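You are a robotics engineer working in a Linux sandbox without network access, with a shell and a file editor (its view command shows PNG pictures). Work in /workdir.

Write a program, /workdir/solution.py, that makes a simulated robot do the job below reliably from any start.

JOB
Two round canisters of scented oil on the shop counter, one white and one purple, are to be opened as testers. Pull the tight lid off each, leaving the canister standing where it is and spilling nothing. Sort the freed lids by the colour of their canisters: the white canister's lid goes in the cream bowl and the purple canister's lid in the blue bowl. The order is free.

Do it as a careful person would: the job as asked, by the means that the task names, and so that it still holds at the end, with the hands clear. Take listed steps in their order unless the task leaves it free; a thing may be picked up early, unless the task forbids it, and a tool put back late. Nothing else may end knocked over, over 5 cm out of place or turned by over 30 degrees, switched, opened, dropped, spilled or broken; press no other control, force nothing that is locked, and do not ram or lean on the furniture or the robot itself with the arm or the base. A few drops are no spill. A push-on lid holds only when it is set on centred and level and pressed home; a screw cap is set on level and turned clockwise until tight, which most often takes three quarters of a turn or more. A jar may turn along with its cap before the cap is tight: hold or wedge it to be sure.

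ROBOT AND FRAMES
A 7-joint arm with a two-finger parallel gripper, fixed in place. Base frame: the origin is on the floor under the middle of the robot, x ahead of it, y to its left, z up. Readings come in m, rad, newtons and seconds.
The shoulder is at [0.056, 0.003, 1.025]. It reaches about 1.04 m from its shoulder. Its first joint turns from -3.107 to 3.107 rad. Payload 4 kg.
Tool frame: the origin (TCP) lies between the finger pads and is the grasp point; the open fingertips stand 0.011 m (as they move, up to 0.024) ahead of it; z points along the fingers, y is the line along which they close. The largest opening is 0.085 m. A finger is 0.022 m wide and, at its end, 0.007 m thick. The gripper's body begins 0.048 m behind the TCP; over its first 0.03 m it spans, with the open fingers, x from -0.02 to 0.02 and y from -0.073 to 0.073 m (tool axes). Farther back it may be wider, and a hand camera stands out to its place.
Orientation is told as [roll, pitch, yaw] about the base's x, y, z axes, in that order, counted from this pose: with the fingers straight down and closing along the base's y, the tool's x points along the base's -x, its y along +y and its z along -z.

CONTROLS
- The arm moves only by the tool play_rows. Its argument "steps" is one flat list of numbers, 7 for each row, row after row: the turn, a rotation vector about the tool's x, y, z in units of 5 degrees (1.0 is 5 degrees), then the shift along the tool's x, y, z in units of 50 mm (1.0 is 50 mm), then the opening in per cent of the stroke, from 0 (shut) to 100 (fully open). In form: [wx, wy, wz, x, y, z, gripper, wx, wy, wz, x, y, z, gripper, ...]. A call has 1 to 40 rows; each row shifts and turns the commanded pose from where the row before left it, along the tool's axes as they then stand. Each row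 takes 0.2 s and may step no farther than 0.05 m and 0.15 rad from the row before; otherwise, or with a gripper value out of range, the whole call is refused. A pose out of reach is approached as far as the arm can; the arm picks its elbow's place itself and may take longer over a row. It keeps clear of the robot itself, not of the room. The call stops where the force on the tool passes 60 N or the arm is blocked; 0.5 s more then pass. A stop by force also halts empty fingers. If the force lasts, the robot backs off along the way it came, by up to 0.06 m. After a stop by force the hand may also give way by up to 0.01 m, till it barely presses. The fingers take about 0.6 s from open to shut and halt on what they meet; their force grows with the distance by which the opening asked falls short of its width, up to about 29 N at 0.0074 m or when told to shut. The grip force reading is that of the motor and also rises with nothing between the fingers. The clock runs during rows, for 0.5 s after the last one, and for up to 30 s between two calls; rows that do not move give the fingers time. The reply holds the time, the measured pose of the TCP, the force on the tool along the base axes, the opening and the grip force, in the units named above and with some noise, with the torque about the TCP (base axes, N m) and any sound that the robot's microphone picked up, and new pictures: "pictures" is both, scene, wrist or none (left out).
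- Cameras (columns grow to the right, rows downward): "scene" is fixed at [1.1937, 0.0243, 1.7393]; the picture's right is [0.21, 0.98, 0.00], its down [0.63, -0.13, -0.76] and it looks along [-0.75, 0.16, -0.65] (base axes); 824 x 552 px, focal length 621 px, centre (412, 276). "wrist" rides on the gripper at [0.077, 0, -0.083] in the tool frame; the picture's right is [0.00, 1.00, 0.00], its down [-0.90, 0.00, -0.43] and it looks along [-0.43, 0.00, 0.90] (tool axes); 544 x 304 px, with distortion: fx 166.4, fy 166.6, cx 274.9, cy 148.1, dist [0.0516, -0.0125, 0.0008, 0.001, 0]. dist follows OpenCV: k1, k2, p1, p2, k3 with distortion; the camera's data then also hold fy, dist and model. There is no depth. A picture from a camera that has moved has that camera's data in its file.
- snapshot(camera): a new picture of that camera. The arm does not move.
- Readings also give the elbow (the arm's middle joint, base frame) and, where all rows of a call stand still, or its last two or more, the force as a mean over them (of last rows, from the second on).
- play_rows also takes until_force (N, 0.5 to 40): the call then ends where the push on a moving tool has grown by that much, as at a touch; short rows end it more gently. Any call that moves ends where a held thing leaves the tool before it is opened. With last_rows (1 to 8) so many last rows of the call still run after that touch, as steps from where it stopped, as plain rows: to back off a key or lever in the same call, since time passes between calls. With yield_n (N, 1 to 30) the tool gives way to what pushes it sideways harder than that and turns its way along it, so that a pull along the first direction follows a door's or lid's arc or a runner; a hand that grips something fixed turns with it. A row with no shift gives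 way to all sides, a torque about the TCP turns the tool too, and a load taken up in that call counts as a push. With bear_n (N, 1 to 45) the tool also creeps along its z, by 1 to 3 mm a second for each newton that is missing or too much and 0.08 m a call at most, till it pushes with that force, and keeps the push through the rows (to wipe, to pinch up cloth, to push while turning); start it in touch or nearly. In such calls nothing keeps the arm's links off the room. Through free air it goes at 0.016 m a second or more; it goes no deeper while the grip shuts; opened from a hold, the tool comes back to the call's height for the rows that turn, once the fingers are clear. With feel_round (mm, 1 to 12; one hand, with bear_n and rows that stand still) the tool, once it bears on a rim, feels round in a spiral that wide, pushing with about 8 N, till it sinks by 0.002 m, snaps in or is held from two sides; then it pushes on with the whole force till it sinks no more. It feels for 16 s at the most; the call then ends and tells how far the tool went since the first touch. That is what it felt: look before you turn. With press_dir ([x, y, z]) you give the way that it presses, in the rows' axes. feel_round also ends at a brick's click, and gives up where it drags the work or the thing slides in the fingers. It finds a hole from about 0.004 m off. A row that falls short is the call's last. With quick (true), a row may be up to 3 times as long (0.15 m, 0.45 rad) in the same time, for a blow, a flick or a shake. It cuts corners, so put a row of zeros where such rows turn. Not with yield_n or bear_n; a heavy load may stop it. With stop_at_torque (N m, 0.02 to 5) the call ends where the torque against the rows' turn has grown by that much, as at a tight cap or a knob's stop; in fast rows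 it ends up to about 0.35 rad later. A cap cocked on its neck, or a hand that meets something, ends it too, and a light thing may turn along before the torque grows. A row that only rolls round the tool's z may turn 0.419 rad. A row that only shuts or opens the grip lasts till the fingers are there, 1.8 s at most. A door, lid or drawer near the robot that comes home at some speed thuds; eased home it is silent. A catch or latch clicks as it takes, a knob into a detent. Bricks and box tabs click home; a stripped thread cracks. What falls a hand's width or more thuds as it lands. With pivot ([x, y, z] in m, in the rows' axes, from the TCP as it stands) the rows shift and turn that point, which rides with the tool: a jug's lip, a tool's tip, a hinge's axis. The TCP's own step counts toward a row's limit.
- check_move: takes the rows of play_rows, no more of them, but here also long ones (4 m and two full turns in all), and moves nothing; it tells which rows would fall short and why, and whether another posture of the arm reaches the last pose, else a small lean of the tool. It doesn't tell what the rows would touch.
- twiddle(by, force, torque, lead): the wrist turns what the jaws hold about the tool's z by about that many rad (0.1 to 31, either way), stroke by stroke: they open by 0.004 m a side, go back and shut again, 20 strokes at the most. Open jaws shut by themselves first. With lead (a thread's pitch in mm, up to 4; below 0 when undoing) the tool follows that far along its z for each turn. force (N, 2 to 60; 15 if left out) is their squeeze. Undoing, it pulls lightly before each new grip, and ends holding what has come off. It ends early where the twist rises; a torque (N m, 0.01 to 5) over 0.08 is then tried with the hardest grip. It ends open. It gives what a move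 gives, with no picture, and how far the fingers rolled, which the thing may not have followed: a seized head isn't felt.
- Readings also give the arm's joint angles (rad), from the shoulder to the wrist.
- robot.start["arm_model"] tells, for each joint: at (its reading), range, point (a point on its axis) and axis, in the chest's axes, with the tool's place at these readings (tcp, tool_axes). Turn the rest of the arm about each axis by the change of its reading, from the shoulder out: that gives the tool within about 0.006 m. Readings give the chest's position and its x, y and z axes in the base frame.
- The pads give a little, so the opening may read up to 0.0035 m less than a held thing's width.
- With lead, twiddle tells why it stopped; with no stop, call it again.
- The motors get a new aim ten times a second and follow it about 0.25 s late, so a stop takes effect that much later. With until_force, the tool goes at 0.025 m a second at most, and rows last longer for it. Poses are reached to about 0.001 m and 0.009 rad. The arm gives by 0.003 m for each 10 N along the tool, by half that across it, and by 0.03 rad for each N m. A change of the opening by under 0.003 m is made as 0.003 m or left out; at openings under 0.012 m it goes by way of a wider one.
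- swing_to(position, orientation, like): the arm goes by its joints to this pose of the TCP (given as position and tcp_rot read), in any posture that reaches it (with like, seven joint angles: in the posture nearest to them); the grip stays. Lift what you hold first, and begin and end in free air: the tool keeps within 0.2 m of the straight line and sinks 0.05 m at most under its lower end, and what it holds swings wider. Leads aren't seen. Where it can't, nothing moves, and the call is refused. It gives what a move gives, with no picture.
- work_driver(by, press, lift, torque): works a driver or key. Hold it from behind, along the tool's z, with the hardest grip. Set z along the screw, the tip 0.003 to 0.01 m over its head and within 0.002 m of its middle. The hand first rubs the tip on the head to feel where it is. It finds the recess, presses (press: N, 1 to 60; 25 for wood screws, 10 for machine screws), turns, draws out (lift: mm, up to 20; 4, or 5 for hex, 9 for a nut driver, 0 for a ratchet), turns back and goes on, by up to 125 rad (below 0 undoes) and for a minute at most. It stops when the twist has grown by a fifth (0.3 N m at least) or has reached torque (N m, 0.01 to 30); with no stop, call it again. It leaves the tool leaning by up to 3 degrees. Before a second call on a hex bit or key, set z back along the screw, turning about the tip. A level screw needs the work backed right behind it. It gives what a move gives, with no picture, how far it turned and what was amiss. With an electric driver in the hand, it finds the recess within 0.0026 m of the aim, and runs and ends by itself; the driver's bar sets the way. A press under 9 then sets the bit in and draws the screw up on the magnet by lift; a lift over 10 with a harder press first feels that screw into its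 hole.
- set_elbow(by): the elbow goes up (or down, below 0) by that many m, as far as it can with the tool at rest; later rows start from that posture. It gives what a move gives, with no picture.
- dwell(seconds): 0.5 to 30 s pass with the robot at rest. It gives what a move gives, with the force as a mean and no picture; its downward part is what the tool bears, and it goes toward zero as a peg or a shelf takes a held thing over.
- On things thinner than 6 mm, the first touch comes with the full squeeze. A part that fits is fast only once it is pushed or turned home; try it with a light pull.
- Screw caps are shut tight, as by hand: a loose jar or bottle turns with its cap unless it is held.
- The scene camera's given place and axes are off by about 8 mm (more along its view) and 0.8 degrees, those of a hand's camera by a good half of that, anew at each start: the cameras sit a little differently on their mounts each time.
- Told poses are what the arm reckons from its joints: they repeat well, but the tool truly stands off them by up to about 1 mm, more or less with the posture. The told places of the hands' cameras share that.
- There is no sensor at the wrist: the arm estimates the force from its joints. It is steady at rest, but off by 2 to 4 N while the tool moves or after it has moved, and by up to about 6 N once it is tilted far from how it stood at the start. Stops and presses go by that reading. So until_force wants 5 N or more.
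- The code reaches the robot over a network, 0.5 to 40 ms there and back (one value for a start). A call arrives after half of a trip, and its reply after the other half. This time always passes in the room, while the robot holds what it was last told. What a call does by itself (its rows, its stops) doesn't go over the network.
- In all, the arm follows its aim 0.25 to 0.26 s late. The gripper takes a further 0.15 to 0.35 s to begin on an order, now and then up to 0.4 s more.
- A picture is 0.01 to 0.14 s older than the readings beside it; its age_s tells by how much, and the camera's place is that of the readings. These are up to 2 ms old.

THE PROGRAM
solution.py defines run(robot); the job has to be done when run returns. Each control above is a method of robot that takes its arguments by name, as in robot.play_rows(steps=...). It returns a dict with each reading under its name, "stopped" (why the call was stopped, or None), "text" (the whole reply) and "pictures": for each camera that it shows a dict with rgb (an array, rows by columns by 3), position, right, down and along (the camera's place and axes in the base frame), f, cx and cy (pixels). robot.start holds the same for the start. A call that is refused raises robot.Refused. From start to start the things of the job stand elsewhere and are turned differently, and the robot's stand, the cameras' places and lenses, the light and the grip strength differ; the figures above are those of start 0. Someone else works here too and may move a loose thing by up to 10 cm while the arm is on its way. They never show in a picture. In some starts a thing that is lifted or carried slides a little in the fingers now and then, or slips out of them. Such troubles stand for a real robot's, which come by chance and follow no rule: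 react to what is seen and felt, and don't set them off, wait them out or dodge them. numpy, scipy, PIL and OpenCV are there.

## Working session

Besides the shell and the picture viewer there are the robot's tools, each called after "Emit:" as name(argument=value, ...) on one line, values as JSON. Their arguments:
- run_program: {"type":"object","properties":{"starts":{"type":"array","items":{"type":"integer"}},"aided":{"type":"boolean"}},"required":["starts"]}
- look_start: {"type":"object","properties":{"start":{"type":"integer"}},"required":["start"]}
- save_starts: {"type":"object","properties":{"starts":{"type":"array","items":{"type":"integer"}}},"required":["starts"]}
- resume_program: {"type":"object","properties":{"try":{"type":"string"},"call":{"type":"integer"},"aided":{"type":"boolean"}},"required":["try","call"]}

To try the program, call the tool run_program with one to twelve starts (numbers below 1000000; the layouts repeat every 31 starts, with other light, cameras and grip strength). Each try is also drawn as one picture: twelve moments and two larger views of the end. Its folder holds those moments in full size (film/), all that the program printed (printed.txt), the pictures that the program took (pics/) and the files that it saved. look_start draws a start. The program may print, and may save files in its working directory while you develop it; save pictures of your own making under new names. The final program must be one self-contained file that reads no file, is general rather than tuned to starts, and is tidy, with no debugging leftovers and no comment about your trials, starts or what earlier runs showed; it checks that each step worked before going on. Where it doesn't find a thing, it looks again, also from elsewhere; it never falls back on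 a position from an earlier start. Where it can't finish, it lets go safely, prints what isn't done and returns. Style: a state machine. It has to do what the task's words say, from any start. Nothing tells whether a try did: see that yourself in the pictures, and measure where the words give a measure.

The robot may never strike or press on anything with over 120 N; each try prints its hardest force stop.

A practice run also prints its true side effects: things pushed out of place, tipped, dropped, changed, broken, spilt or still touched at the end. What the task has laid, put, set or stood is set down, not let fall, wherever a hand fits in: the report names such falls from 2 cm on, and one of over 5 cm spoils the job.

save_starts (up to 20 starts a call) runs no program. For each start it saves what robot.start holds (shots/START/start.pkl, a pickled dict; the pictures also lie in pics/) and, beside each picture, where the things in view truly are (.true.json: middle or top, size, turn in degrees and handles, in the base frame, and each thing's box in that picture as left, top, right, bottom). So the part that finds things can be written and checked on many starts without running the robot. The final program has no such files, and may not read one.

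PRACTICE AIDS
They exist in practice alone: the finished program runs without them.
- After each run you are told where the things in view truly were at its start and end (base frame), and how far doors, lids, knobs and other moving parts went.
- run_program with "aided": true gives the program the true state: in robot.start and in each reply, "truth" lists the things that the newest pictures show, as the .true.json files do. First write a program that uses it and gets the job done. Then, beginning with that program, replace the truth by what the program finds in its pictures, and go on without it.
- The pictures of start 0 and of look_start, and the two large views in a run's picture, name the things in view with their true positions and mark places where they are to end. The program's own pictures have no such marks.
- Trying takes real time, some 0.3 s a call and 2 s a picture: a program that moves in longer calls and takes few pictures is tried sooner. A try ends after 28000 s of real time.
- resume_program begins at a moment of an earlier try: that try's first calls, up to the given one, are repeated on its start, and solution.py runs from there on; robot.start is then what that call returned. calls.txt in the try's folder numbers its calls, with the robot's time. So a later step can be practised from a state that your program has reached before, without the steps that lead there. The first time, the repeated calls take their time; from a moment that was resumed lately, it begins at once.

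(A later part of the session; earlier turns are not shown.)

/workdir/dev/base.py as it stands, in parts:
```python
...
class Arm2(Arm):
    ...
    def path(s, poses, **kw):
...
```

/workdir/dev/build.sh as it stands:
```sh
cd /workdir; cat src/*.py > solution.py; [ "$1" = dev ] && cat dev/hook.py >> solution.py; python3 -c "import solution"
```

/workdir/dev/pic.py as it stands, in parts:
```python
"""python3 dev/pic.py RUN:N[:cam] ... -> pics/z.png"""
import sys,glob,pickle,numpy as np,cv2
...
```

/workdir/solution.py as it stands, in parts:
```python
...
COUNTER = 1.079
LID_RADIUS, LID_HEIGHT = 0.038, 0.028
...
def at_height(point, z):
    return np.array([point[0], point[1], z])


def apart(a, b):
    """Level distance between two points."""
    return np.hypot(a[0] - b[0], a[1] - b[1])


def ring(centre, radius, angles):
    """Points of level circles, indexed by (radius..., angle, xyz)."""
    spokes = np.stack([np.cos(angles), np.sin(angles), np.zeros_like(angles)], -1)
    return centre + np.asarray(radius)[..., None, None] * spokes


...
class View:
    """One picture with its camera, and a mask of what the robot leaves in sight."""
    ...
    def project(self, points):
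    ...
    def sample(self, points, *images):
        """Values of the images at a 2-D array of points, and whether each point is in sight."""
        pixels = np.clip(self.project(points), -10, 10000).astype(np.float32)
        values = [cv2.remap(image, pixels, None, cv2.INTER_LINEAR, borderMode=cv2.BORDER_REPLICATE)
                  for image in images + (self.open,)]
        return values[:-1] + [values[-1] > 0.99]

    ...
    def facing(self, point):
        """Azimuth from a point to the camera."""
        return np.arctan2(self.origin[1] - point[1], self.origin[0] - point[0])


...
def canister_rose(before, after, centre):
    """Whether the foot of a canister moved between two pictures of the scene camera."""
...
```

Emit:
run_program(starts=[3,5,7,8,12,13,14,15], aided=true)

```text
start 3: the program ran to its end; ended at 114 s after 73 calls; force stops 0; side effects: none; picture: runs/028_start3/film.png
truly, at the start (base frame, m): lidded canister middle [0.805, 0.19, 1.128], turned -148.0 degrees; canister lid middle [0.805, 0.19, 1.173], turned -148.0 degrees; mixing bowl middle [0.843, 0.034, 1.104], turned -156.0 degrees; lidded canister middle [0.708, 0.248, 1.128], turned -145.0 degrees; canister lid middle [0.708, 0.248, 1.173], turned -145.0 degrees; mixing bowl middle [0.614, 0.059, 1.104], turned -12.0 degrees; pen pot middle [0.55, 0.327, 1.135], turned 125.0 degrees; marker cap middle [0.561, 0.317, 1.206], turned 135.0 degrees; marker cap middle [0.542, 0.336, 1.206], turned 135.0 degrees; marker pen middle [0.62, 0.398, 1.151], turned 135.0 degrees; pen pot middle [0.61, 0.408, 1.129], turned 125.0 degrees; marker cap middle [0.621, 0.399, 1.206], turned 135.0 degrees; marker pen middle [0.535, 0.436, 1.183], turned 135.0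 degrees; marker cap middle [0.602, 0.417, 1.206], turned 135.0 degrees; marker cap middle [0.527, 0.427, 1.27], turned 135.0 degrees; pen pot middle [0.542, 0.462, 1.129], turned 125.0 degrees
truly, at the end (base frame, m): lidded canister middle [0.806, 0.193, 1.128], turned -146.0 degrees; canister lid middle [0.842, 0.035, 1.107], turned -131.0 degrees; mixing bowl middle [0.843, 0.034, 1.104], turned -155.0 degrees; lidded canister middle [0.708, 0.25, 1.128], turned -144.0 degrees; canister lid middle [0.613, 0.059, 1.107], turned -147.0 degrees; mixing bowl middle [0.614, 0.059, 1.104], turned -12.0 degrees; marker cap middle [0.561, 0.317, 1.206], turned 135.0 degrees; marker cap middle [0.542, 0.336, 1.206], turned 135.0 degrees; marker pen middle [0.56, 0.317, 1.151], turned 135.0 degrees; marker pen middle [0.542, 0.335, 1.151], turned 135.0 degrees; pen pot middle [0.55, 0.327, 1.135], turned 125.0 degrees; marker cap middle [0.527, 0.427, 1.27], turned 135.0 degrees; marker cap middle [0.621, 0.399, 1.206], turned 135.0 degrees; marker cap middle [0.602, 0.417, 1.206], turned 135.0 degrees; marker pen middle [0.535, 0.436, 1.183], turned 135.0 degrees; marker pen middle [0.62, 0.398, 1.151], turned 135.0 degrees
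FAULTS {'white': 'bowl', 'purple': 'can'}
CAN [-0.01920343  0.01087465  0.        ]
BOWL [-0.07765289  0.02651806  0.        ]
Both canisters are open and each lid lies in its bowl.

start 5: the program ran to its end; ended at 165 s after 107 calls; force stops 0; side effects: none; picture: runs/028_start5/film.png
truly, at the start (base frame, m): lidded canister middle [0.606, 0.168, 1.128], turned 135.0 degrees; canister lid middle [0.606, 0.168, 1.173], turned 135.0 degrees; mixing bowl middle [0.657, -0.049, 1.104], turned -46.0 degrees; lidded canister middle [0.595, 0.308, 1.128], turned 17.0 degrees; canister lid middle [0.595, 0.308, 1.173], turned 17.0 degrees; mixing bowl middle [0.455, 0.071, 1.104], turned -123.0 degrees; small glass middle [0.806, -0.078, 1.119], turned 135.0 degrees; marker pen middle [0.389, 0.269, 1.151], turned 135.0 degrees; marker cap middle [0.389, 0.269, 1.206], turned 135.0 degrees; pen pot middle [0.379, 0.279, 1.135], turned 125.0 degrees; marker pen middle [0.371, 0.287, 1.151], turned 135.0 degrees; marker cap middle [0.371, 0.288, 1.206], turned 135.0 degrees
truly, at the end (base frame, m): lidded canister middle [0.607, 0.17, 1.128], turned 134.0 degrees; canister lid middle [0.655, -0.047, 1.108], turned 117.0 degrees; mixing bowl middle [0.657, -0.049, 1.104], turned -46.0 degrees; lidded canister middle [0.595, 0.312, 1.128], turned 17.0 degrees; canister lid middle [0.454, 0.07, 1.107], turned 3.0 degrees; mixing bowl middle [0.455, 0.071, 1.104], turned -123.0 degrees; marker cap middle [0.389, 0.269, 1.206], turned 135.0 degrees; marker cap middle [0.371, 0.288, 1.206], turned 135.0 degrees; marker pen middle [0.389, 0.269, 1.151], turned 135.0 degrees; marker cap middle [0.355, 0.379, 1.27], turned 135.0 degrees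; marker pen middle [0.371, 0.287, 1.151], turned 135.0 degrees; marker cap middle [0.45, 0.351, 1.206], turned 135.0 degrees; pen pot middle [0.379, 0.279, 1.135], turned 125.0 degrees; marker cap middle [0.431, 0.369, 1.206], turned 135.0 degrees; marker pen middle [0.449, 0.35, 1.151], turned 135.0 degrees; marker pen middle [0.363, 0.388, 1.183], turned 135.0 degrees
FAULTS {'white': 'nopry', 'purple': 'nopry'}
Both canisters are open and each lid lies in its bowl.

start 7: the program ran to its end; ended at 137 s after 90 calls; force stops 0; side effects: bowl was pushed out of place; canister b was pushed out of place; canister lid was let fall 3 cm into its place; picture: runs/028_start7/film.png
truly, at the start (base frame, m): lidded canister middle [0.376, 0.658, 1.128], turned -169.0 degrees; canister lid middle [0.376, 0.658, 1.173], turned -169.0 degrees; mixing bowl middle [0.5, 0.404, 1.104], turned 180.0 degrees; lidded canister middle [0.193, 0.611, 1.128], turned 5.0 degrees; canister lid middle [0.193, 0.611, 1.173], turned 5.0 degrees; mixing bowl middle [0.359, 0.369, 1.104], turned 87.0 degrees
truly, at the end (base frame, m): lidded canister middle [0.377, 0.66, 1.128], turned -170.0 degrees; canister lid middle [0.499, 0.402, 1.108], turned 171.0 degrees; mixing bowl middle [0.5, 0.404, 1.104], turned 180.0 degrees; lidded canister middle [0.298, 0.357, 1.128], turned -23.0 degrees; canister lid middle [0.41, 0.323, 1.107], turned -33.0 degrees; mixing bowl middle [0.412, 0.323, 1.104], turned 118.0 degrees; marker cap middle [0.085, 0.475, 1.206], turned -180.0 degrees; marker cap middle [0.059, 0.475, 1.206], turned -180.0 degrees; marker pen middle [0.085, 0.474, 1.151], turned -180.0 degrees; marker pen middle [0.059, 0.474, 1.151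], turned -180.0 degrees; pen pot middle [0.071, 0.474, 1.135], turned 170.0 degrees; marker cap middle [-0.017, 0.529, 1.27], turned 180.0 degrees; marker cap middle [0.07, 0.575, 1.206], turned -180.0 degrees; marker cap middle [0.044, 0.575, 1.206], turned -180.0 degrees; marker pen middle [0.07, 0.574, 1.151], turned -180.0 degrees; marker pen middle [-0.018, 0.54, 1.183], turned 180.0 degrees
FAULTS {'white': 'nopry', 'purple': 'nopry'}
Both canisters are open and each lid lies in its bowl.

start 8: the program ran to its end; ended at 105 s after 70 calls; force stops 0; side effects: spilled 6 ml or g; canister a was pushed out of place; something was spilt; picture: runs/028_start8/film.png
truly, at the start (base frame, m): lidded canister middle [0.452, 0.165, 1.128], turned -107.0 degrees; canister lid middle [0.452, 0.165, 1.173], turned -107.0 degrees; mixing bowl middle [0.578, 0.341, 1.104], turned -45.0 degrees; lidded canister middle [0.67, 0.036, 1.128], turned -55.0 degrees; canister lid middle [0.67, 0.036, 1.173], turned -55.0 degrees; mixing bowl middle [0.727, 0.277, 1.104], turned -166.0 degrees; marker pen middle [0.762, -0.083, 1.151], turned -45.0 degrees; pen pot middle [0.772, -0.093, 1.129], turned -55.0 degrees; marker cap middle [0.762, -0.084, 1.206], turned -45.0 degrees; marker pen middle [0.781, -0.102, 1.151], turned -45.0 degrees; marker cap middle [0.78, -0.102, 1.206], turned -45.0 degrees; pen pot middle [0.841, -0.148, 1.129], turned -55.0 degrees; pen pot middle [0.832, -0.012, 1.135], turned -55.0 degrees; marker cap middle [0.822, -0.003, 1.206], turned -45.0 degrees; marker pen middle [0.847, -0.121, 1.183], turned -45.0 degrees; marker pen middle [0.841, -0.021, 1.151], turned -45.0 degrees
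truly, at the end (base frame, m): lidded canister middle [0.516, 0.245, 1.128], turned -104.0 degrees; canister lid middle [0.582, 0.346, 1.108], turned -94.0 degrees; mixing bowl middle [0.584, 0.348, 1.104], turned -41.0 degrees; lidded canister middle [0.671, 0.036, 1.128], turned -56.0 degrees; canister lid middle [0.728, 0.278, 1.107], turned -36.0 degrees; mixing bowl middle [0.727, 0.277, 1.104], turned -166.0 degrees; small glass middle [0.405, 0.344, 1.119], turned -45.0 degrees
FAULTS {'white': 'nopry', 'purple': 'bowl'}
BOWL [-0.08314995  0.02084002  0.        ]
Both canisters are open and each lid lies in its bowl.

start 12: the program ran to its end; ended at 127 s after 79 calls; force stops 0; side effects: none; picture: runs/028_start12/film.png
truly, at the start (base frame, m): lidded canister middle [0.775, 0.083, 1.128], turned 130.0 degrees; canister lid middle [0.775, 0.083, 1.173], turned 130.0 degrees; mixing bowl middle [0.578, -0.07, 1.104], turned 90.0 degrees; lidded canister middle [0.757, 0.272, 1.128], turned -134.0 degrees; canister lid middle [0.757, 0.272, 1.173], turned -134.0 degrees; mixing bowl middle [0.537, 0.257, 1.104], turned 136.0 degrees; kraft gift box middle [0.55, -0.2, 1.135], turned 90.0 degrees; small glass middle [0.72, -0.116, 1.119], turned 90.0 degrees; marker cap middle [0.671, 0.423, 1.206], turned 90.0 degrees; pen pot middle [0.67, 0.437, 1.135], turned 80.0 degrees; kraft gift box middle [0.55, -0.3, 1.135], turned 90.0 degrees; marker pen middle [0.67, 0.449, 1.151], turned 90.0 degrees; marker cap middle [0.671, 0.449, 1.206], turned 90.0 degrees; marker pen middle [0.77, 0.438, 1.151], turned 90.0 degrees
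truly, at the end (base frame, m): lidded canister middle [0.775, 0.084, 1.128], turned 130.0 degrees; canister lid middle [0.578, -0.07, 1.107], turned 116.0 degrees; mixing bowl middle [0.578, -0.07, 1.104], turned 90.0 degrees; lidded canister middle [0.756, 0.274, 1.128], turned -134.0 degrees; canister lid middle [0.536, 0.257, 1.107], turned -124.0 degrees; mixing bowl middle [0.537, 0.257, 1.104], turned 136.0 degrees; kraft gift box middle [0.55, -0.2, 1.135], turned 90.0 degrees
FAULTS {'white': 'can', 'purple': 'can'}
CAN [0.04742677 0.07987068 0.        ]
CAN [ 0.08086344 -0.01446092  0.        ]
Both canisters are open and each lid lies in its bowl.

start 13: the program ran to its end; ended at 253 s after 164 calls; force stops 0; side effects: canister b/cap on the floor; canister b was pushed out of place; canister b/cap was dropped, not set down; canister lid was let fall 132 cm into its place; picture: runs/028_start13/film.png
truly, at the start (base frame, m): lidded canister middle [0.463, 0.156, 1.128], turned 49.0 degrees; canister lid middle [0.463, 0.156, 1.173], turned 49.0 degrees; mixing bowl middle [0.598, 0.362, 1.104], turned 123.0 degrees; lidded canister middle [0.709, 0.035, 1.128], turned 42.0 degrees; canister lid middle [0.709, 0.035, 1.173], turned 42.0 degrees; mixing bowl middle [0.742, 0.257, 1.104], turned 144.0 degrees; marker pen middle [0.746, -0.067, 1.151], turned -45.0 degrees; pen pot middle [0.756, -0.077, 1.129], turned -55.0 degrees; marker cap middle [0.745, -0.068, 1.206], turned -45.0 degrees; marker pen middle [0.764, -0.086, 1.151], turned -45.0 degrees; marker cap middle [0.764, -0.086, 1.206], turned -45.0 degrees; pen pot middle [0.825, -0.132, 1.129], turned -55.0 degrees; marker pen middle [0.806, 0.014, 1.151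], turned -45.0 degrees; marker pen middle [0.832, -0.105, 1.183], turned -45.0 degrees; pen pot middle [0.816, 0.004, 1.135], turned -55.0 degrees; marker cap middle [0.806, 0.014, 1.206], turned -45.0 degrees
truly, at the end (base frame, m): lidded canister middle [0.463, 0.159, 1.128], turned 47.0 degrees; canister lid middle [0.597, 0.362, 1.108], turned 61.0 degrees; mixing bowl middle [0.598, 0.362, 1.104], turned 123.0 degrees; lidded canister middle [0.748, 0.259, 1.139], turned 71.0 degrees; canister lid middle [-0.121, -0.437, 0.014], turned 39.0 degrees; mixing bowl middle [0.748, 0.259, 1.104], turned 143.0 degrees; small glass middle [0.389, 0.361, 1.119], turned -45.0 degrees; marker cap middle [0.745, -0.068, 1.206], turned -45.0 degrees; marker cap middle [0.764, -0.086, 1.206], turned -45.0 degrees; marker cap middle [0.806, 0.014, 1.206], turned -45.0 degrees; marker pen middle [0.746, -0.067, 1.151], turned -45.0 degrees
FAULTS {'white': 'nopry', 'purple': 'nopry'}
Not done: the purple canister's lid is not in the blue bowl (the lid could not be brought into its bowl).

start 14: the program ran to its end; ended at 145 s after 94 calls; force stops 0; side effects: none; picture: runs/028_start14/film.png
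truly, at the start (base frame, m): lidded canister middle [0.613, 0.138, 1.128], turned 50.0 degrees; canister lid middle [0.613, 0.138, 1.173], turned 50.0 degrees; mixing bowl middle [0.692, 0.028, 1.104], turned -155.0 degrees; lidded canister middle [0.643, 0.327, 1.128], turned 163.0 degrees; canister lid middle [0.643, 0.327, 1.173], turned 163.0 degrees; mixing bowl middle [0.45, 0.109, 1.104], turned 99.0 degrees; small glass middle [0.835, -0.049, 1.119], turned 135.0 degrees; marker cap middle [0.418, 0.298, 1.206], turned 135.0 degrees; pen pot middle [0.408, 0.308, 1.135], turned 125.0 degrees; marker cap middle [0.4, 0.317, 1.206], turned 135.0 degrees
truly, at the end (base frame, m): lidded canister middle [0.614, 0.14, 1.128], turned 50.0 degrees; canister lid middle [0.689, 0.025, 1.107], turned 68.0 degrees; mixing bowl middle [0.692, 0.028, 1.104], turned -155.0 degrees; lidded canister middle [0.645, 0.327, 1.128], turned 162.0 degrees; canister lid middle [0.45, 0.108, 1.107], turned 147.0 degrees; mixing bowl middle [0.45, 0.109, 1.104], turned 99.0 degrees; marker cap middle [0.418, 0.298, 1.206], turned 135.0 degrees; marker cap middle [0.4, 0.317, 1.206], turned 135.0 degrees; marker pen middle [0.418, 0.298, 1.151], turned 135.0 degrees; marker pen middle [0.4, 0.316, 1.151], turned 135.0 degrees; marker cap middle [0.384, 0.408, 1.27], turned 135.0 degrees; pen pot middle [0.408, 0.308, 1.135], turned 125.0 degrees; marker cap middle [0.479, 0.38, 1.206], turned 135.0 degrees; marker cap middle [0.46, 0.398, 1.206], turned 135.0 degrees; marker pen middle [0.478, 0.379, 1.151], turned 135.0 degrees; marker pen middle [0.392, 0.417, 1.183], turned 135.0 degrees
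FAULTS {'white': 'bowl', 'purple': 'nopry'}
BOWL [-0.02331811 -0.07242362  0.        ]
Both canisters are open and each lid lies in its bowl.

start 15: the program ran to its end; ended at 153 s after 99 calls; force stops 0; side effects: none; picture: runs/028_start15/film.png
truly, at the start (base frame, m): lidded canister middle [0.441, 0.175, 1.128], turned -2.0 degrees; canister lid middle [0.441, 0.175, 1.173], turned -2.0 degrees; mixing bowl middle [0.596, 0.378, 1.104], turned 170.0 degrees; lidded canister middle [0.486, 0.025, 1.128], turned 139.0 degrees; canister lid middle [0.486, 0.025, 1.173], turned 139.0 degrees; mixing bowl middle [0.621, 0.127, 1.104], turned -99.0 degrees; marker pen middle [0.44, -0.266, 1.151], turned -90.0 degrees; pen pot middle [0.44, -0.254, 1.129], turned -100.0 degrees; tip cup middle [0.45, -0.352, 1.129], turned -90.0 degrees; marker cap middle [0.439, -0.266, 1.206], turned -90.0 degrees; marker pen middle [0.464, -0.24, 1.183], turned -90.0 degrees; marker pen middle [0.43, -0.178, 1.151], turned -90.0 degrees; pen pot middle [0.43, -0.166, 1.129], turned -100.0 degrees; marker cap middle [0.429, -0.178, 1.206], turned -90.0 degrees; marker pen middle [0.43, -0.152, 1.151], turned -90.0 degrees; marker cap middle [0.429, -0.152, 1.206], turned -90.0 degrees
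truly, at the end (base frame, m): lidded canister middle [0.442, 0.174, 1.128], turned -4.0 degrees; canister lid middle [0.597, 0.378, 1.108], turned 8.0 degrees; mixing bowl middle [0.596, 0.378, 1.104], turned 170.0 degrees; lidded canister middle [0.487, 0.026, 1.128], turned 140.0 degrees; canister lid middle [0.619, 0.123, 1.107], turned 148.0 degrees; mixing bowl middle [0.621, 0.127, 1.104], turned -99.0 degrees; marker cap middle [0.429, -0.152, 1.206], turned -90.0 degrees; marker cap middle [0.529, -0.137, 1.206], turned -90.0 degrees; marker cap middle [0.429, -0.178, 1.206], turned -90.0 degrees; marker cap middle [0.529, -0.163, 1.206], turned -90.0 degrees; marker pen middle [0.43, -0.152, 1.151], turned -90.0 degrees; marker pen middle [0.53, -0.137, 1.151], turned -90.0 degrees; marker cap middle [0.475, -0.239, 1.27], turned -90.0 degrees; marker pen middle [0.43, -0.178, 1.151], turned -90.0 degrees; pen pot middle [0.43, -0.166, 1.129], turned -100.0 degrees; small glass middle [0.48, 0.402, 1.119], turned -90.0 degrees
FAULTS {'white': 'nopry', 'purple': 'bowl'}
BOWL [0.03677873 0.06786418 0.        ]
Both canisters are open and each lid lies in its bowl.
```

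```bash
cd /workdir; for d in runs/028_start{7,8,13}; do echo $d; cat $d/trace.txt | sed 's/SHORT([^]]*/SHORT/g' | cut -c1-1100; done; python3 - <<'E'
import pickle,numpy as np,glob
for d in sorted(glob.glob('/workdir/runs/028*'))+sorted(glob.glob('/workdir/runs/024*')):
    L=pickle.load(open(d+'/log.pkl','rb')); o=[]
    for i,l in enumerate(L):
        if l['state']=='lift' and 'scene' in (l.get('pictures') or {}) and L[i-1]['state']=='lift':
            c=min([t for t in l['truth'] if t['name']=='lidded canister'],key=lambda t:np.hypot(*(np.array(t['centre'])-l['position'])[:2]),default=None)
            up=c and np.hypot(*(np.array(c['centre'])-l['position'])[:2])<.03 and round(1000*(c['centre'][2]-1.128))
            g=[x for x in L[:i] if x['state']=='reach'][-1]
            o.append('n%d up=%s Fz reach %.1f before %.1f after %.1f next %.1f'%(l['n'],up,g['ft_force'][2],L[i-2]['ft_force'][2],l['ft_force'][2],L[i+1]['ft_force'][2]))
    print(d[14:],' | '.join(o))
E
```

```text
runs/028_start7
unfold:1 survey:3 choose:5 hover:5[SHORT] calibrate:9 hover:15 reach:17 grip:21 pry:22 lift:22 carry:26[pop#26] carry:28 set_down:33 release:36 check:38 choose:40 hover:40 reach:42 grip:46 pry:47 lift:47 let_go:51 hover:52 reach:54 grip:58 pry:59[pop#62] lift:64 carry:68 carry:70 set_down:72 release:75 check:77 choose:79 park:79 report:81
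runs/028_start8
unfold:1 survey:3 choose:5 hover:5 calibrate:7 hover:13 reach:15 grip:19 pry:20 lift:20 carry:24[pop#24] carry:26 set_down:28 release:31 check:33 choose:35 hover:35 reach:37 grip:41 pry:42[pop#43] lift:45 carry:49 carry:51 set_down:53 release:56 check:58 choose:60 park:60 report:62
runs/028_start13
unfold:1 survey:3 choose:5 hover:5 calibrate:7 hover:13 reach:15 grip:19 pry:20 lift:20 let_go:24 hover:25 reach:27 grip:31 pry:32[pop#33] lift:35 carry:39 set_down:41 release:44 check:46 choose:48 hover:48 reach:50 grip:54 pry:55 lift:55 carry:59 set_down:61[STOP#62(stopped in row 3: the force on the tool changed by as much as was aske) pop#62] carry:65 find_moved_bowl:67 carry:69[SHORT] find_moved_bowl:70[SHORT] carry:74[SHORT] find_moved_bowl:75 carry:77[SHORT] find_moved_bowl:78 carry:80[SHORT] find_moved_bowl:81[SHORT] carry:91 find_moved_bowl:94[SHORT] carry:100 find_moved_bowl:102[SHORT] put_back:112[SHORT] choose:116 park:116[SHORT] report:120
028_start12 n29 up=0 Fz reach -1.8 before -2.3 after -2.8 next -2.6 | n56 up=0 Fz reach -2.5 before -2.1 after -2.7 next -3.4
028_start13 n22 up=8 Fz reach -1.0 before -1.3 after -4.8 next -3.4 | n37 up=0 Fz reach 0.0 before -1.7 after -2.2 next -2.2 | n57 up=8 Fz reach -0.8 before -0.5 after -5.1 next -5.8
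028_start14 n25 up=0 Fz reach 0.6 before -0.5 after 0.9 next 0.8 | n47 up=9 Fz reach -0.4 before 0.1 after -4.7 next -3.7 | n62 up=0 Fz reach 0.0 before 0.5 after 0.3 next 0.3
028_start15 n22 up=9 Fz reach -0.8 before -0.8 after -4.7 next -3.8 | n39 up=0 Fz reach -1.7 before -0.5 after -1.9 next -2.2 | n64 up=0 Fz reach 0.2 before -1.8 after -1.7 next -2.1
028_start3 n27 up=0 Fz reach 2.5 before 1.5 after 2.1 next 0.9 | n50 up=0 Fz reach 1.5 before 1.9 after 1.0 next 3.1
028_start5 n22 up=8 Fz reach 0.1 before 2.9 after -2.4 next -1.3 | n37 up=0 Fz reach -0.9 before 0.5 after 0.9 next 1.4 | n57 up=8 Fz reach 0.5 before 3.2 after -5.6 next -2.1 | n72 up=0 Fz reach 0.3 before 0.6 after 0.0 next -0.1
028_start7 n24 up=9 Fz reach 0.2 before 0.8 after -3.2 next -4.1 | n49 up=8 Fz reach 1.0 before 0.8 after -3.6 next -2.6 | n66 up=0 Fz reach 1.0 before 1.0 after 0.5 next 0.6
028_start8 n22 up=9 Fz reach -0.5 before 0.2 after -5.4 next -5.1 | n47 up=0 Fz reach 0.5 before -0.7 after -2.3 next -1.0
024_start24 n26 up=0 Fz reach 0.7 before 0.5 after -0.1 next 1.7 | n52 up=0 Fz reach 3.0 before 2.5 after 2.8 next 1.4
024_start25 n26 up=0 Fz reach 2.2 before 1.1 after 2.9 next 2.8 | n50 up=0 Fz reach 0.6 before 0.4 after -2.3 next -1.6
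024_start26 n28 up=0 Fz reach 2.0 before -0.1 after 0.6 next -1.4 | n52 up=0 Fz reach -0.4 before 0.9 after 1.1 next 1.0
024_start28 n26 up=0 Fz reach 0.2 before -1.2 after -1.8 next -0.5 | n50 up=0 Fz reach -1.6 before -1.3 after -0.9 next -1.7
024_start29 n26 up=0 Fz reach 0.0 before -0.4 after 0.6 next 1.2 | n50 up=0 Fz reach 3.7 before 0.1 after -1.5 next -0.1
024_start30 n28 up=0 Fz reach -1.2 before -1.7 after -3.0 next -2.6 | n52 up=0 Fz reach -2.2 before -3.5 after -3.3 next -1.7
024_start58 n26 up=0 Fz reach -0.4 before -0.8 after -1.2 next 0.7 | n50 up=0 Fz reach 0.1 before -0.9 after -0.5 next 0.0
```

```bash
cd /workdir && cat > dev/t_rose.py <<'E'
import sys,glob,pickle,numpy as np,cv2
sys.path.insert(0,'.')
from solution import *
P=[]
for d in sorted(glob.glob('runs/02[3-9]*'))+sorted(glob.glob('runs/03*')):
    try: L=pickle.load(open(d+'/log.pkl','rb'))
    except Exception: continue
    A=None
    for i,l in enumerate(L):
        if l['state']=='lift' and 'scene' in (l.get('pictures') or {}) and L[i-1]['state']=='lift' and 'scene' in (L[i-2].get('pictures') or {}):
            c=[t for t in l.get('truth',[]) if t['name']=='lidded canister' and apart(t['centre'],l['position'])<.03]
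            P.append(dict(run=d[5:],n=l['n'],a=L[i-2],b=l,lid=A['lid'],up=bool(c) and c[0]['centre'][2]>1.132))
        for A in l.get('after',[]): pass
pickle.dump(P,open('rose.pkl','wb')); print(len(P),sum(p['up'] for p in P))
ims=[]
for p in P:
    if p['up']:
        a,b=[View(l,'scene',l['off']['scene'],l['held']) for l in(p['a'],p['b'])]
        u,v=a.project(at_height(p['lid'],1.13)).round().astype(int); row=[]
        for l,w in((p['a'],a),(p['b'],b)):
            im=l['pictures']['scene']['rgb'][...,::-1].copy(); im[...,2][w.open<.5]=140
            im=np.pad(im,((70,70),(70,70),(0,0)))[v:v+140,u:u+140]; row.append(cv2.resize(im,(250,250)))
        im=np.hstack(row); cv2.putText(im,'%s %d %s'%(p['run'],p['n'],canister_rose(a,b,p['lid'])),(3,15),0,.5,(0,255,255),1); ims.append(im)
while len(ims)%3: ims.append(ims[0]*0)
cv2.imwrite('pics/z.png',np.vstack([np.hstack(ims[i:i+3]) for i in range(0,len(ims),3)]))
E
sh dev/build.sh dev; python3 dev/t_rose.py; python3 - <<'E'
import pickle,numpy as np
L=pickle.load(open('/workdir/runs/028_start13/log.pkl','rb'))
for l in L[64:120:2]+L[109:117]: print(l['n'],l['state'],np.round(l['position'],2).tolist(),l['finger_gap'],np.round(l['joint angles'],1).tolist(),l.get('heard',''),(l['stopped'] or '')[:40])
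E
```

```text
93 9
64 set_down [0.74, 0.26, 1.18] 0.0748 [0.3, 0.7, -0.1, 0.6, 0.0, 1.4, -0.0]  
66 carry [0.72, 0.25, 1.18] 0.0745 [0.3, 0.7, -0.0, 0.6, 0.0, 1.4, -0.0]  
68 find_moved_bowl [0.72, 0.25, 1.25] 0.0745 [0.3, 0.6, -0.0, 0.5, 0.0, 1.4, -0.0]  
70 find_moved_bowl [0.72, 0.25, 1.26] 0.0745 [0.3, 0.6, -0.0, 0.5, 0.0, 1.4, -0.0]  
72 find_moved_bowl [0.72, 0.25, 1.39] 0.0745 [0.3, 0.5, -0.0, 0.5, 0.0, 1.3, -0.0]  
74 carry [0.72, 0.25, 1.39] 0.0745 [0.3, 0.5, -0.0, 0.5, 0.0, 1.3, -0.0]  
76 find_moved_bowl [0.72, 0.25, 1.26] 0.0745 [0.3, 0.6, -0.0, 0.5, 0.0, 1.4, -0.0]  
78 find_moved_bowl [0.72, 0.25, 1.25] 0.0745 [0.3, 0.6, -0.0, 0.5, 0.0, 1.4, -0.0]  
80 carry [0.72, 0.25, 1.39] 0.0745 [0.3, 0.5, -0.0, 0.5, 0.0, 1.3, -0.0]  
82 find_moved_bowl [0.72, 0.25, 1.26] 0.0745 [0.3, 0.6, -0.0, 0.5, 0.0, 1.4, -0.0]  
84 find_moved_bowl [0.72, 0.25, 1.39] 0.0745 [0.3, 0.5, -0.0, 0.4, 0.0, 1.3, -0.0]  
86 find_moved_bowl [0.71, 0.04, 1.26] 0.0745 [0.1, 0.6, 0.0, 0.5, -0.0, 1.6, -0.0]  
88 find_moved_bowl [0.46, 0.16, 1.26] 0.0745 [0.3, 0.3, -0.1, 0.9, 0.0, 1.9, -0.0]  
90 find_moved_bowl [0.6, 0.36, 1.26] 0.0745 [0.6, 0.6, -0.1, 0.5, 0.1, 1.6, -0.0]  
92 carry [-0.76, -0.38, 1.18] 0.0745 [0.7, -1.2, -1.1, 0.6, -2.1, 1.1, 0.4]  
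94 find_moved_bowl [-0.76, -0.38, 1.25] 0.0745 [0.6, -1.1, -1.1, 0.5, -2.1, 1.1, 0.3]  
96 find_moved_bowl [-0.27, -0.17, 1.25] 0.0745 [1.3, -0.4, -1.5, 1.0, -0.5, 2.0, 0.5]  
98 find_moved_bowl [-0.27, -0.17, 1.39] 0.0745 [1.5, -0.2, -1.4, 0.8, -0.6, 2.0, 0.4]  
100 carry [-0.76, -0.39, 1.18] 0.0745 [0.7, -1.0, -1.9, 0.6, -1.4, 0.9, 0.4]  
102 find_moved_bowl [-0.76, -0.39, 1.26] 0.0745 [0.6, -1.0, -1.9, 0.4, -1.4, 0.9, 0.3]  
104 find_moved_bowl [-0.27, -0.18, 1.25] 0.0745 [1.4, -0.4, -1.5, 1.0, -0.5, 2.0, 0.5]  
106 find_moved_bowl [-0.27, -0.18, 1.39] 0.0745 [1.5, -0.2, -1.4, 0.8, -0.5, 2.0, 0.4]  
108 find_moved_bowl [-0.27, -0.18, 1.39] 0.0745 [1.6, -0.2, -1.4, 0.8, -0.5, 2.0, 0.3]  
110 find_moved_bowl [-0.27, -0.18, 1.39] 0.0745 [1.6, -0.2, -1.4, 0.8, -0.5, 2.0, 0.3]  
112 put_back [-0.27, -0.18, 1.39] 0.0745 [1.6, -0.2, -1.4, 0.8, -0.5, 2.0, 0.3]  
114 put_back [-0.05, -0.13, 1.34] 0.0745 [3.1, -0.5, -0.0, 1.3, -0.5, 2.0, 0.8]  
116 park [-0.05, -0.13, 1.36] 0.0853 [3.1, -0.5, 0.1, 1.4, -0.6, 2.0, 0.9]  
118 park [0.41, 0.07, 1.39] 0.0853 [0.2, -0.2, -0.0, 1.1, 0.0, 1.5, -0.0]  
109 find_moved_bowl [-0.27, -0.18, 1.39] 0.0745 [1.6, -0.2, -1.4, 0.8, -0.5, 2.0, 0.3]  
110 find_moved_bowl [-0.27, -0.18, 1.39] 0.0745 [1.6, -0.2, -1.4, 0.8, -0.5, 2.0, 0.3]  
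111 find_moved_bowl [-0.27, -0.18, 1.39] 0.0745 [1.6, -0.2, -1.4, 0.8, -0.5, 2.0, 0.3]  
112 put_back [-0.27, -0.18, 1.39] 0.0745 [1.6, -0.2, -1.4, 0.8, -0.5, 2.0, 0.3]  
113 put_back [-0.08, -0.13, 1.35] 0.0745 [2.9, -0.4, -0.1, 1.2, -0.5, 2.0, 0.8]  
114 put_back [-0.05, -0.13, 1.34] 0.0745 [3.1, -0.5, -0.0, 1.3, -0.5, 2.0, 0.8]  
115 put_back [-0.05, -0.13, 1.34] 0.0853 [3.1, -0.5, -0.0, 1.3, -0.5, 2.0, 0.8] thud, thud 
116 park [-0.05, -0.13, 1.36] 0.0853 [3.1, -0.5, 0.1, 1.4, -0.6, 2.0, 0.9]  
```

View /workdir/pics/z.png

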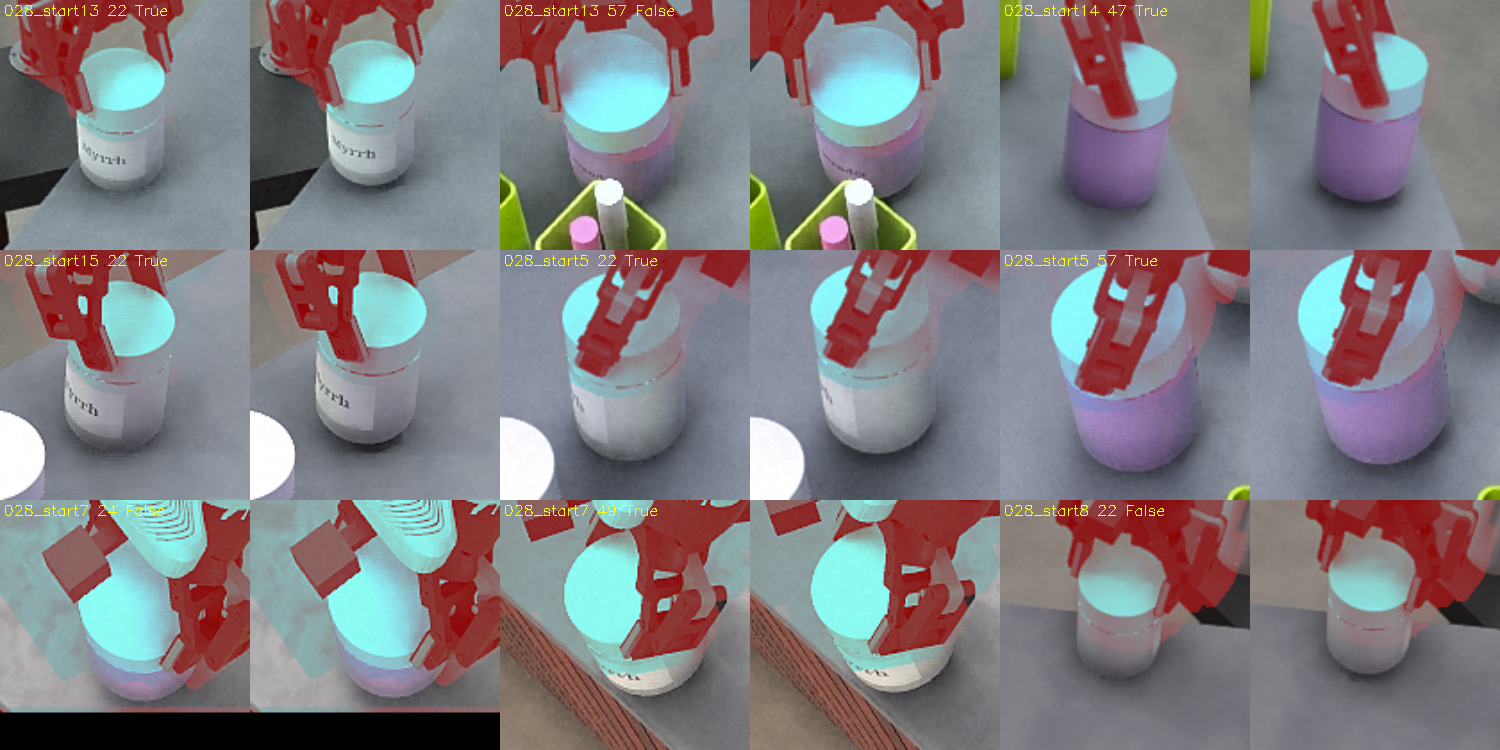

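```bash
cd /workdir && cat > dev/t_rose2.py <<'E'
import sys,pickle,numpy as np,cv2
sys.path.insert(0,'.')
from solution import *
P=pickle.load(open('rose.pkl','rb'))
def stat(before,after,centre,lift,t):
    step=0.0015; rows=int(round(lift/step))
    angles=before.facing(centre)+np.linspace(-1.2,1.2,41)
    wall=np.stack([ring(at_height(centre,COUNTER+h),LID_RADIUS,angles) for h in np.arange(-0.015,0.075,step)])
    (old,s0),(new,s1)=(v.sample(wall,v.light) for v in (before,after))
    old,new=(np.gradient(cv2.GaussianBlur(x,(0,0),1.0),axis=0) for x in (old,new))
    seen=(s0&s1); seen=seen[:-rows]&seen[rows:]
    e=seen&(np.abs(old[:-rows])>t)
    a=np.abs(new[:-rows]-old[:-rows]); b=np.abs(new[rows:]-old[:-rows]); o=np.abs(old[:-rows])
    return (e&(b<.5*o)&(a>b+.3*o)).sum(),(e&(a<.5*o)&(b>a+.3*o)).sum()
V=[([View(l,'scene',l['off']['scene'],l['held']) for l in(p['a'],p['b'])],p) for p in P]
for t in (.008,.012,.02):
    R=[(p['up'],*stat(*v,p['lid'],p['b']['position'][2]-p['a']['position'][2],t),p['run'],p['n']) for v,p in V]
    print(t,'POS',[(int(r[1]),int(r[2])) for r in R if r[0]])
    N=sorted([r for r in R if not r[0]],key=lambda r:-r[1]/(r[1]+r[2]+30))
    print('  NEG',[(int(r[1]),int(r[2]),r[3]) for r in N[:6]],'few',sorted(int(r[1]+r[2]) for r in N)[:8])
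E
python3 dev/t_rose2.py
```

```text
0.008 POS [(576, 321), (187, 598), (219, 430), (430, 394), (402, 352), (277, 300), (248, 8), (350, 93), (245, 377)]
  NEG [(128, 566, '028_start5'), (88, 630, '026_start30'), (4, 2, '026_start30'), (49, 512, '023_start17'), (34, 416, '024_start29'), (8, 98, '025_start303')] few [6, 14, 16, 90, 106, 151, 261, 393]
0.012 POS [(499, 254), (117, 511), (196, 275), (411, 284), (368, 274), (248, 202), (160, 3), (304, 54), (202, 278)]
  NEG [(97, 447, '028_start5'), (73, 477, '026_start30'), (3, 2, '026_start30'), (6, 46, '025_start303'), (28, 379, '023_start17'), (17, 262, '024_start29')] few [5, 12, 12, 43, 52, 75, 185, 213]
0.02 POS [(404, 146), (58, 341), (151, 122), (331, 166), (273, 102), (127, 50), (93, 2), (228, 20), (58, 58)]
  NEG [(56, 295, '026_start30'), (43, 275, '028_start5'), (3, 2, '026_start30'), (14, 172, '025_start101'), (6, 108, '023_start18'), (8, 167, '023_start17')] few [5, 9, 10, 11, 15, 20, 114, 118]
```

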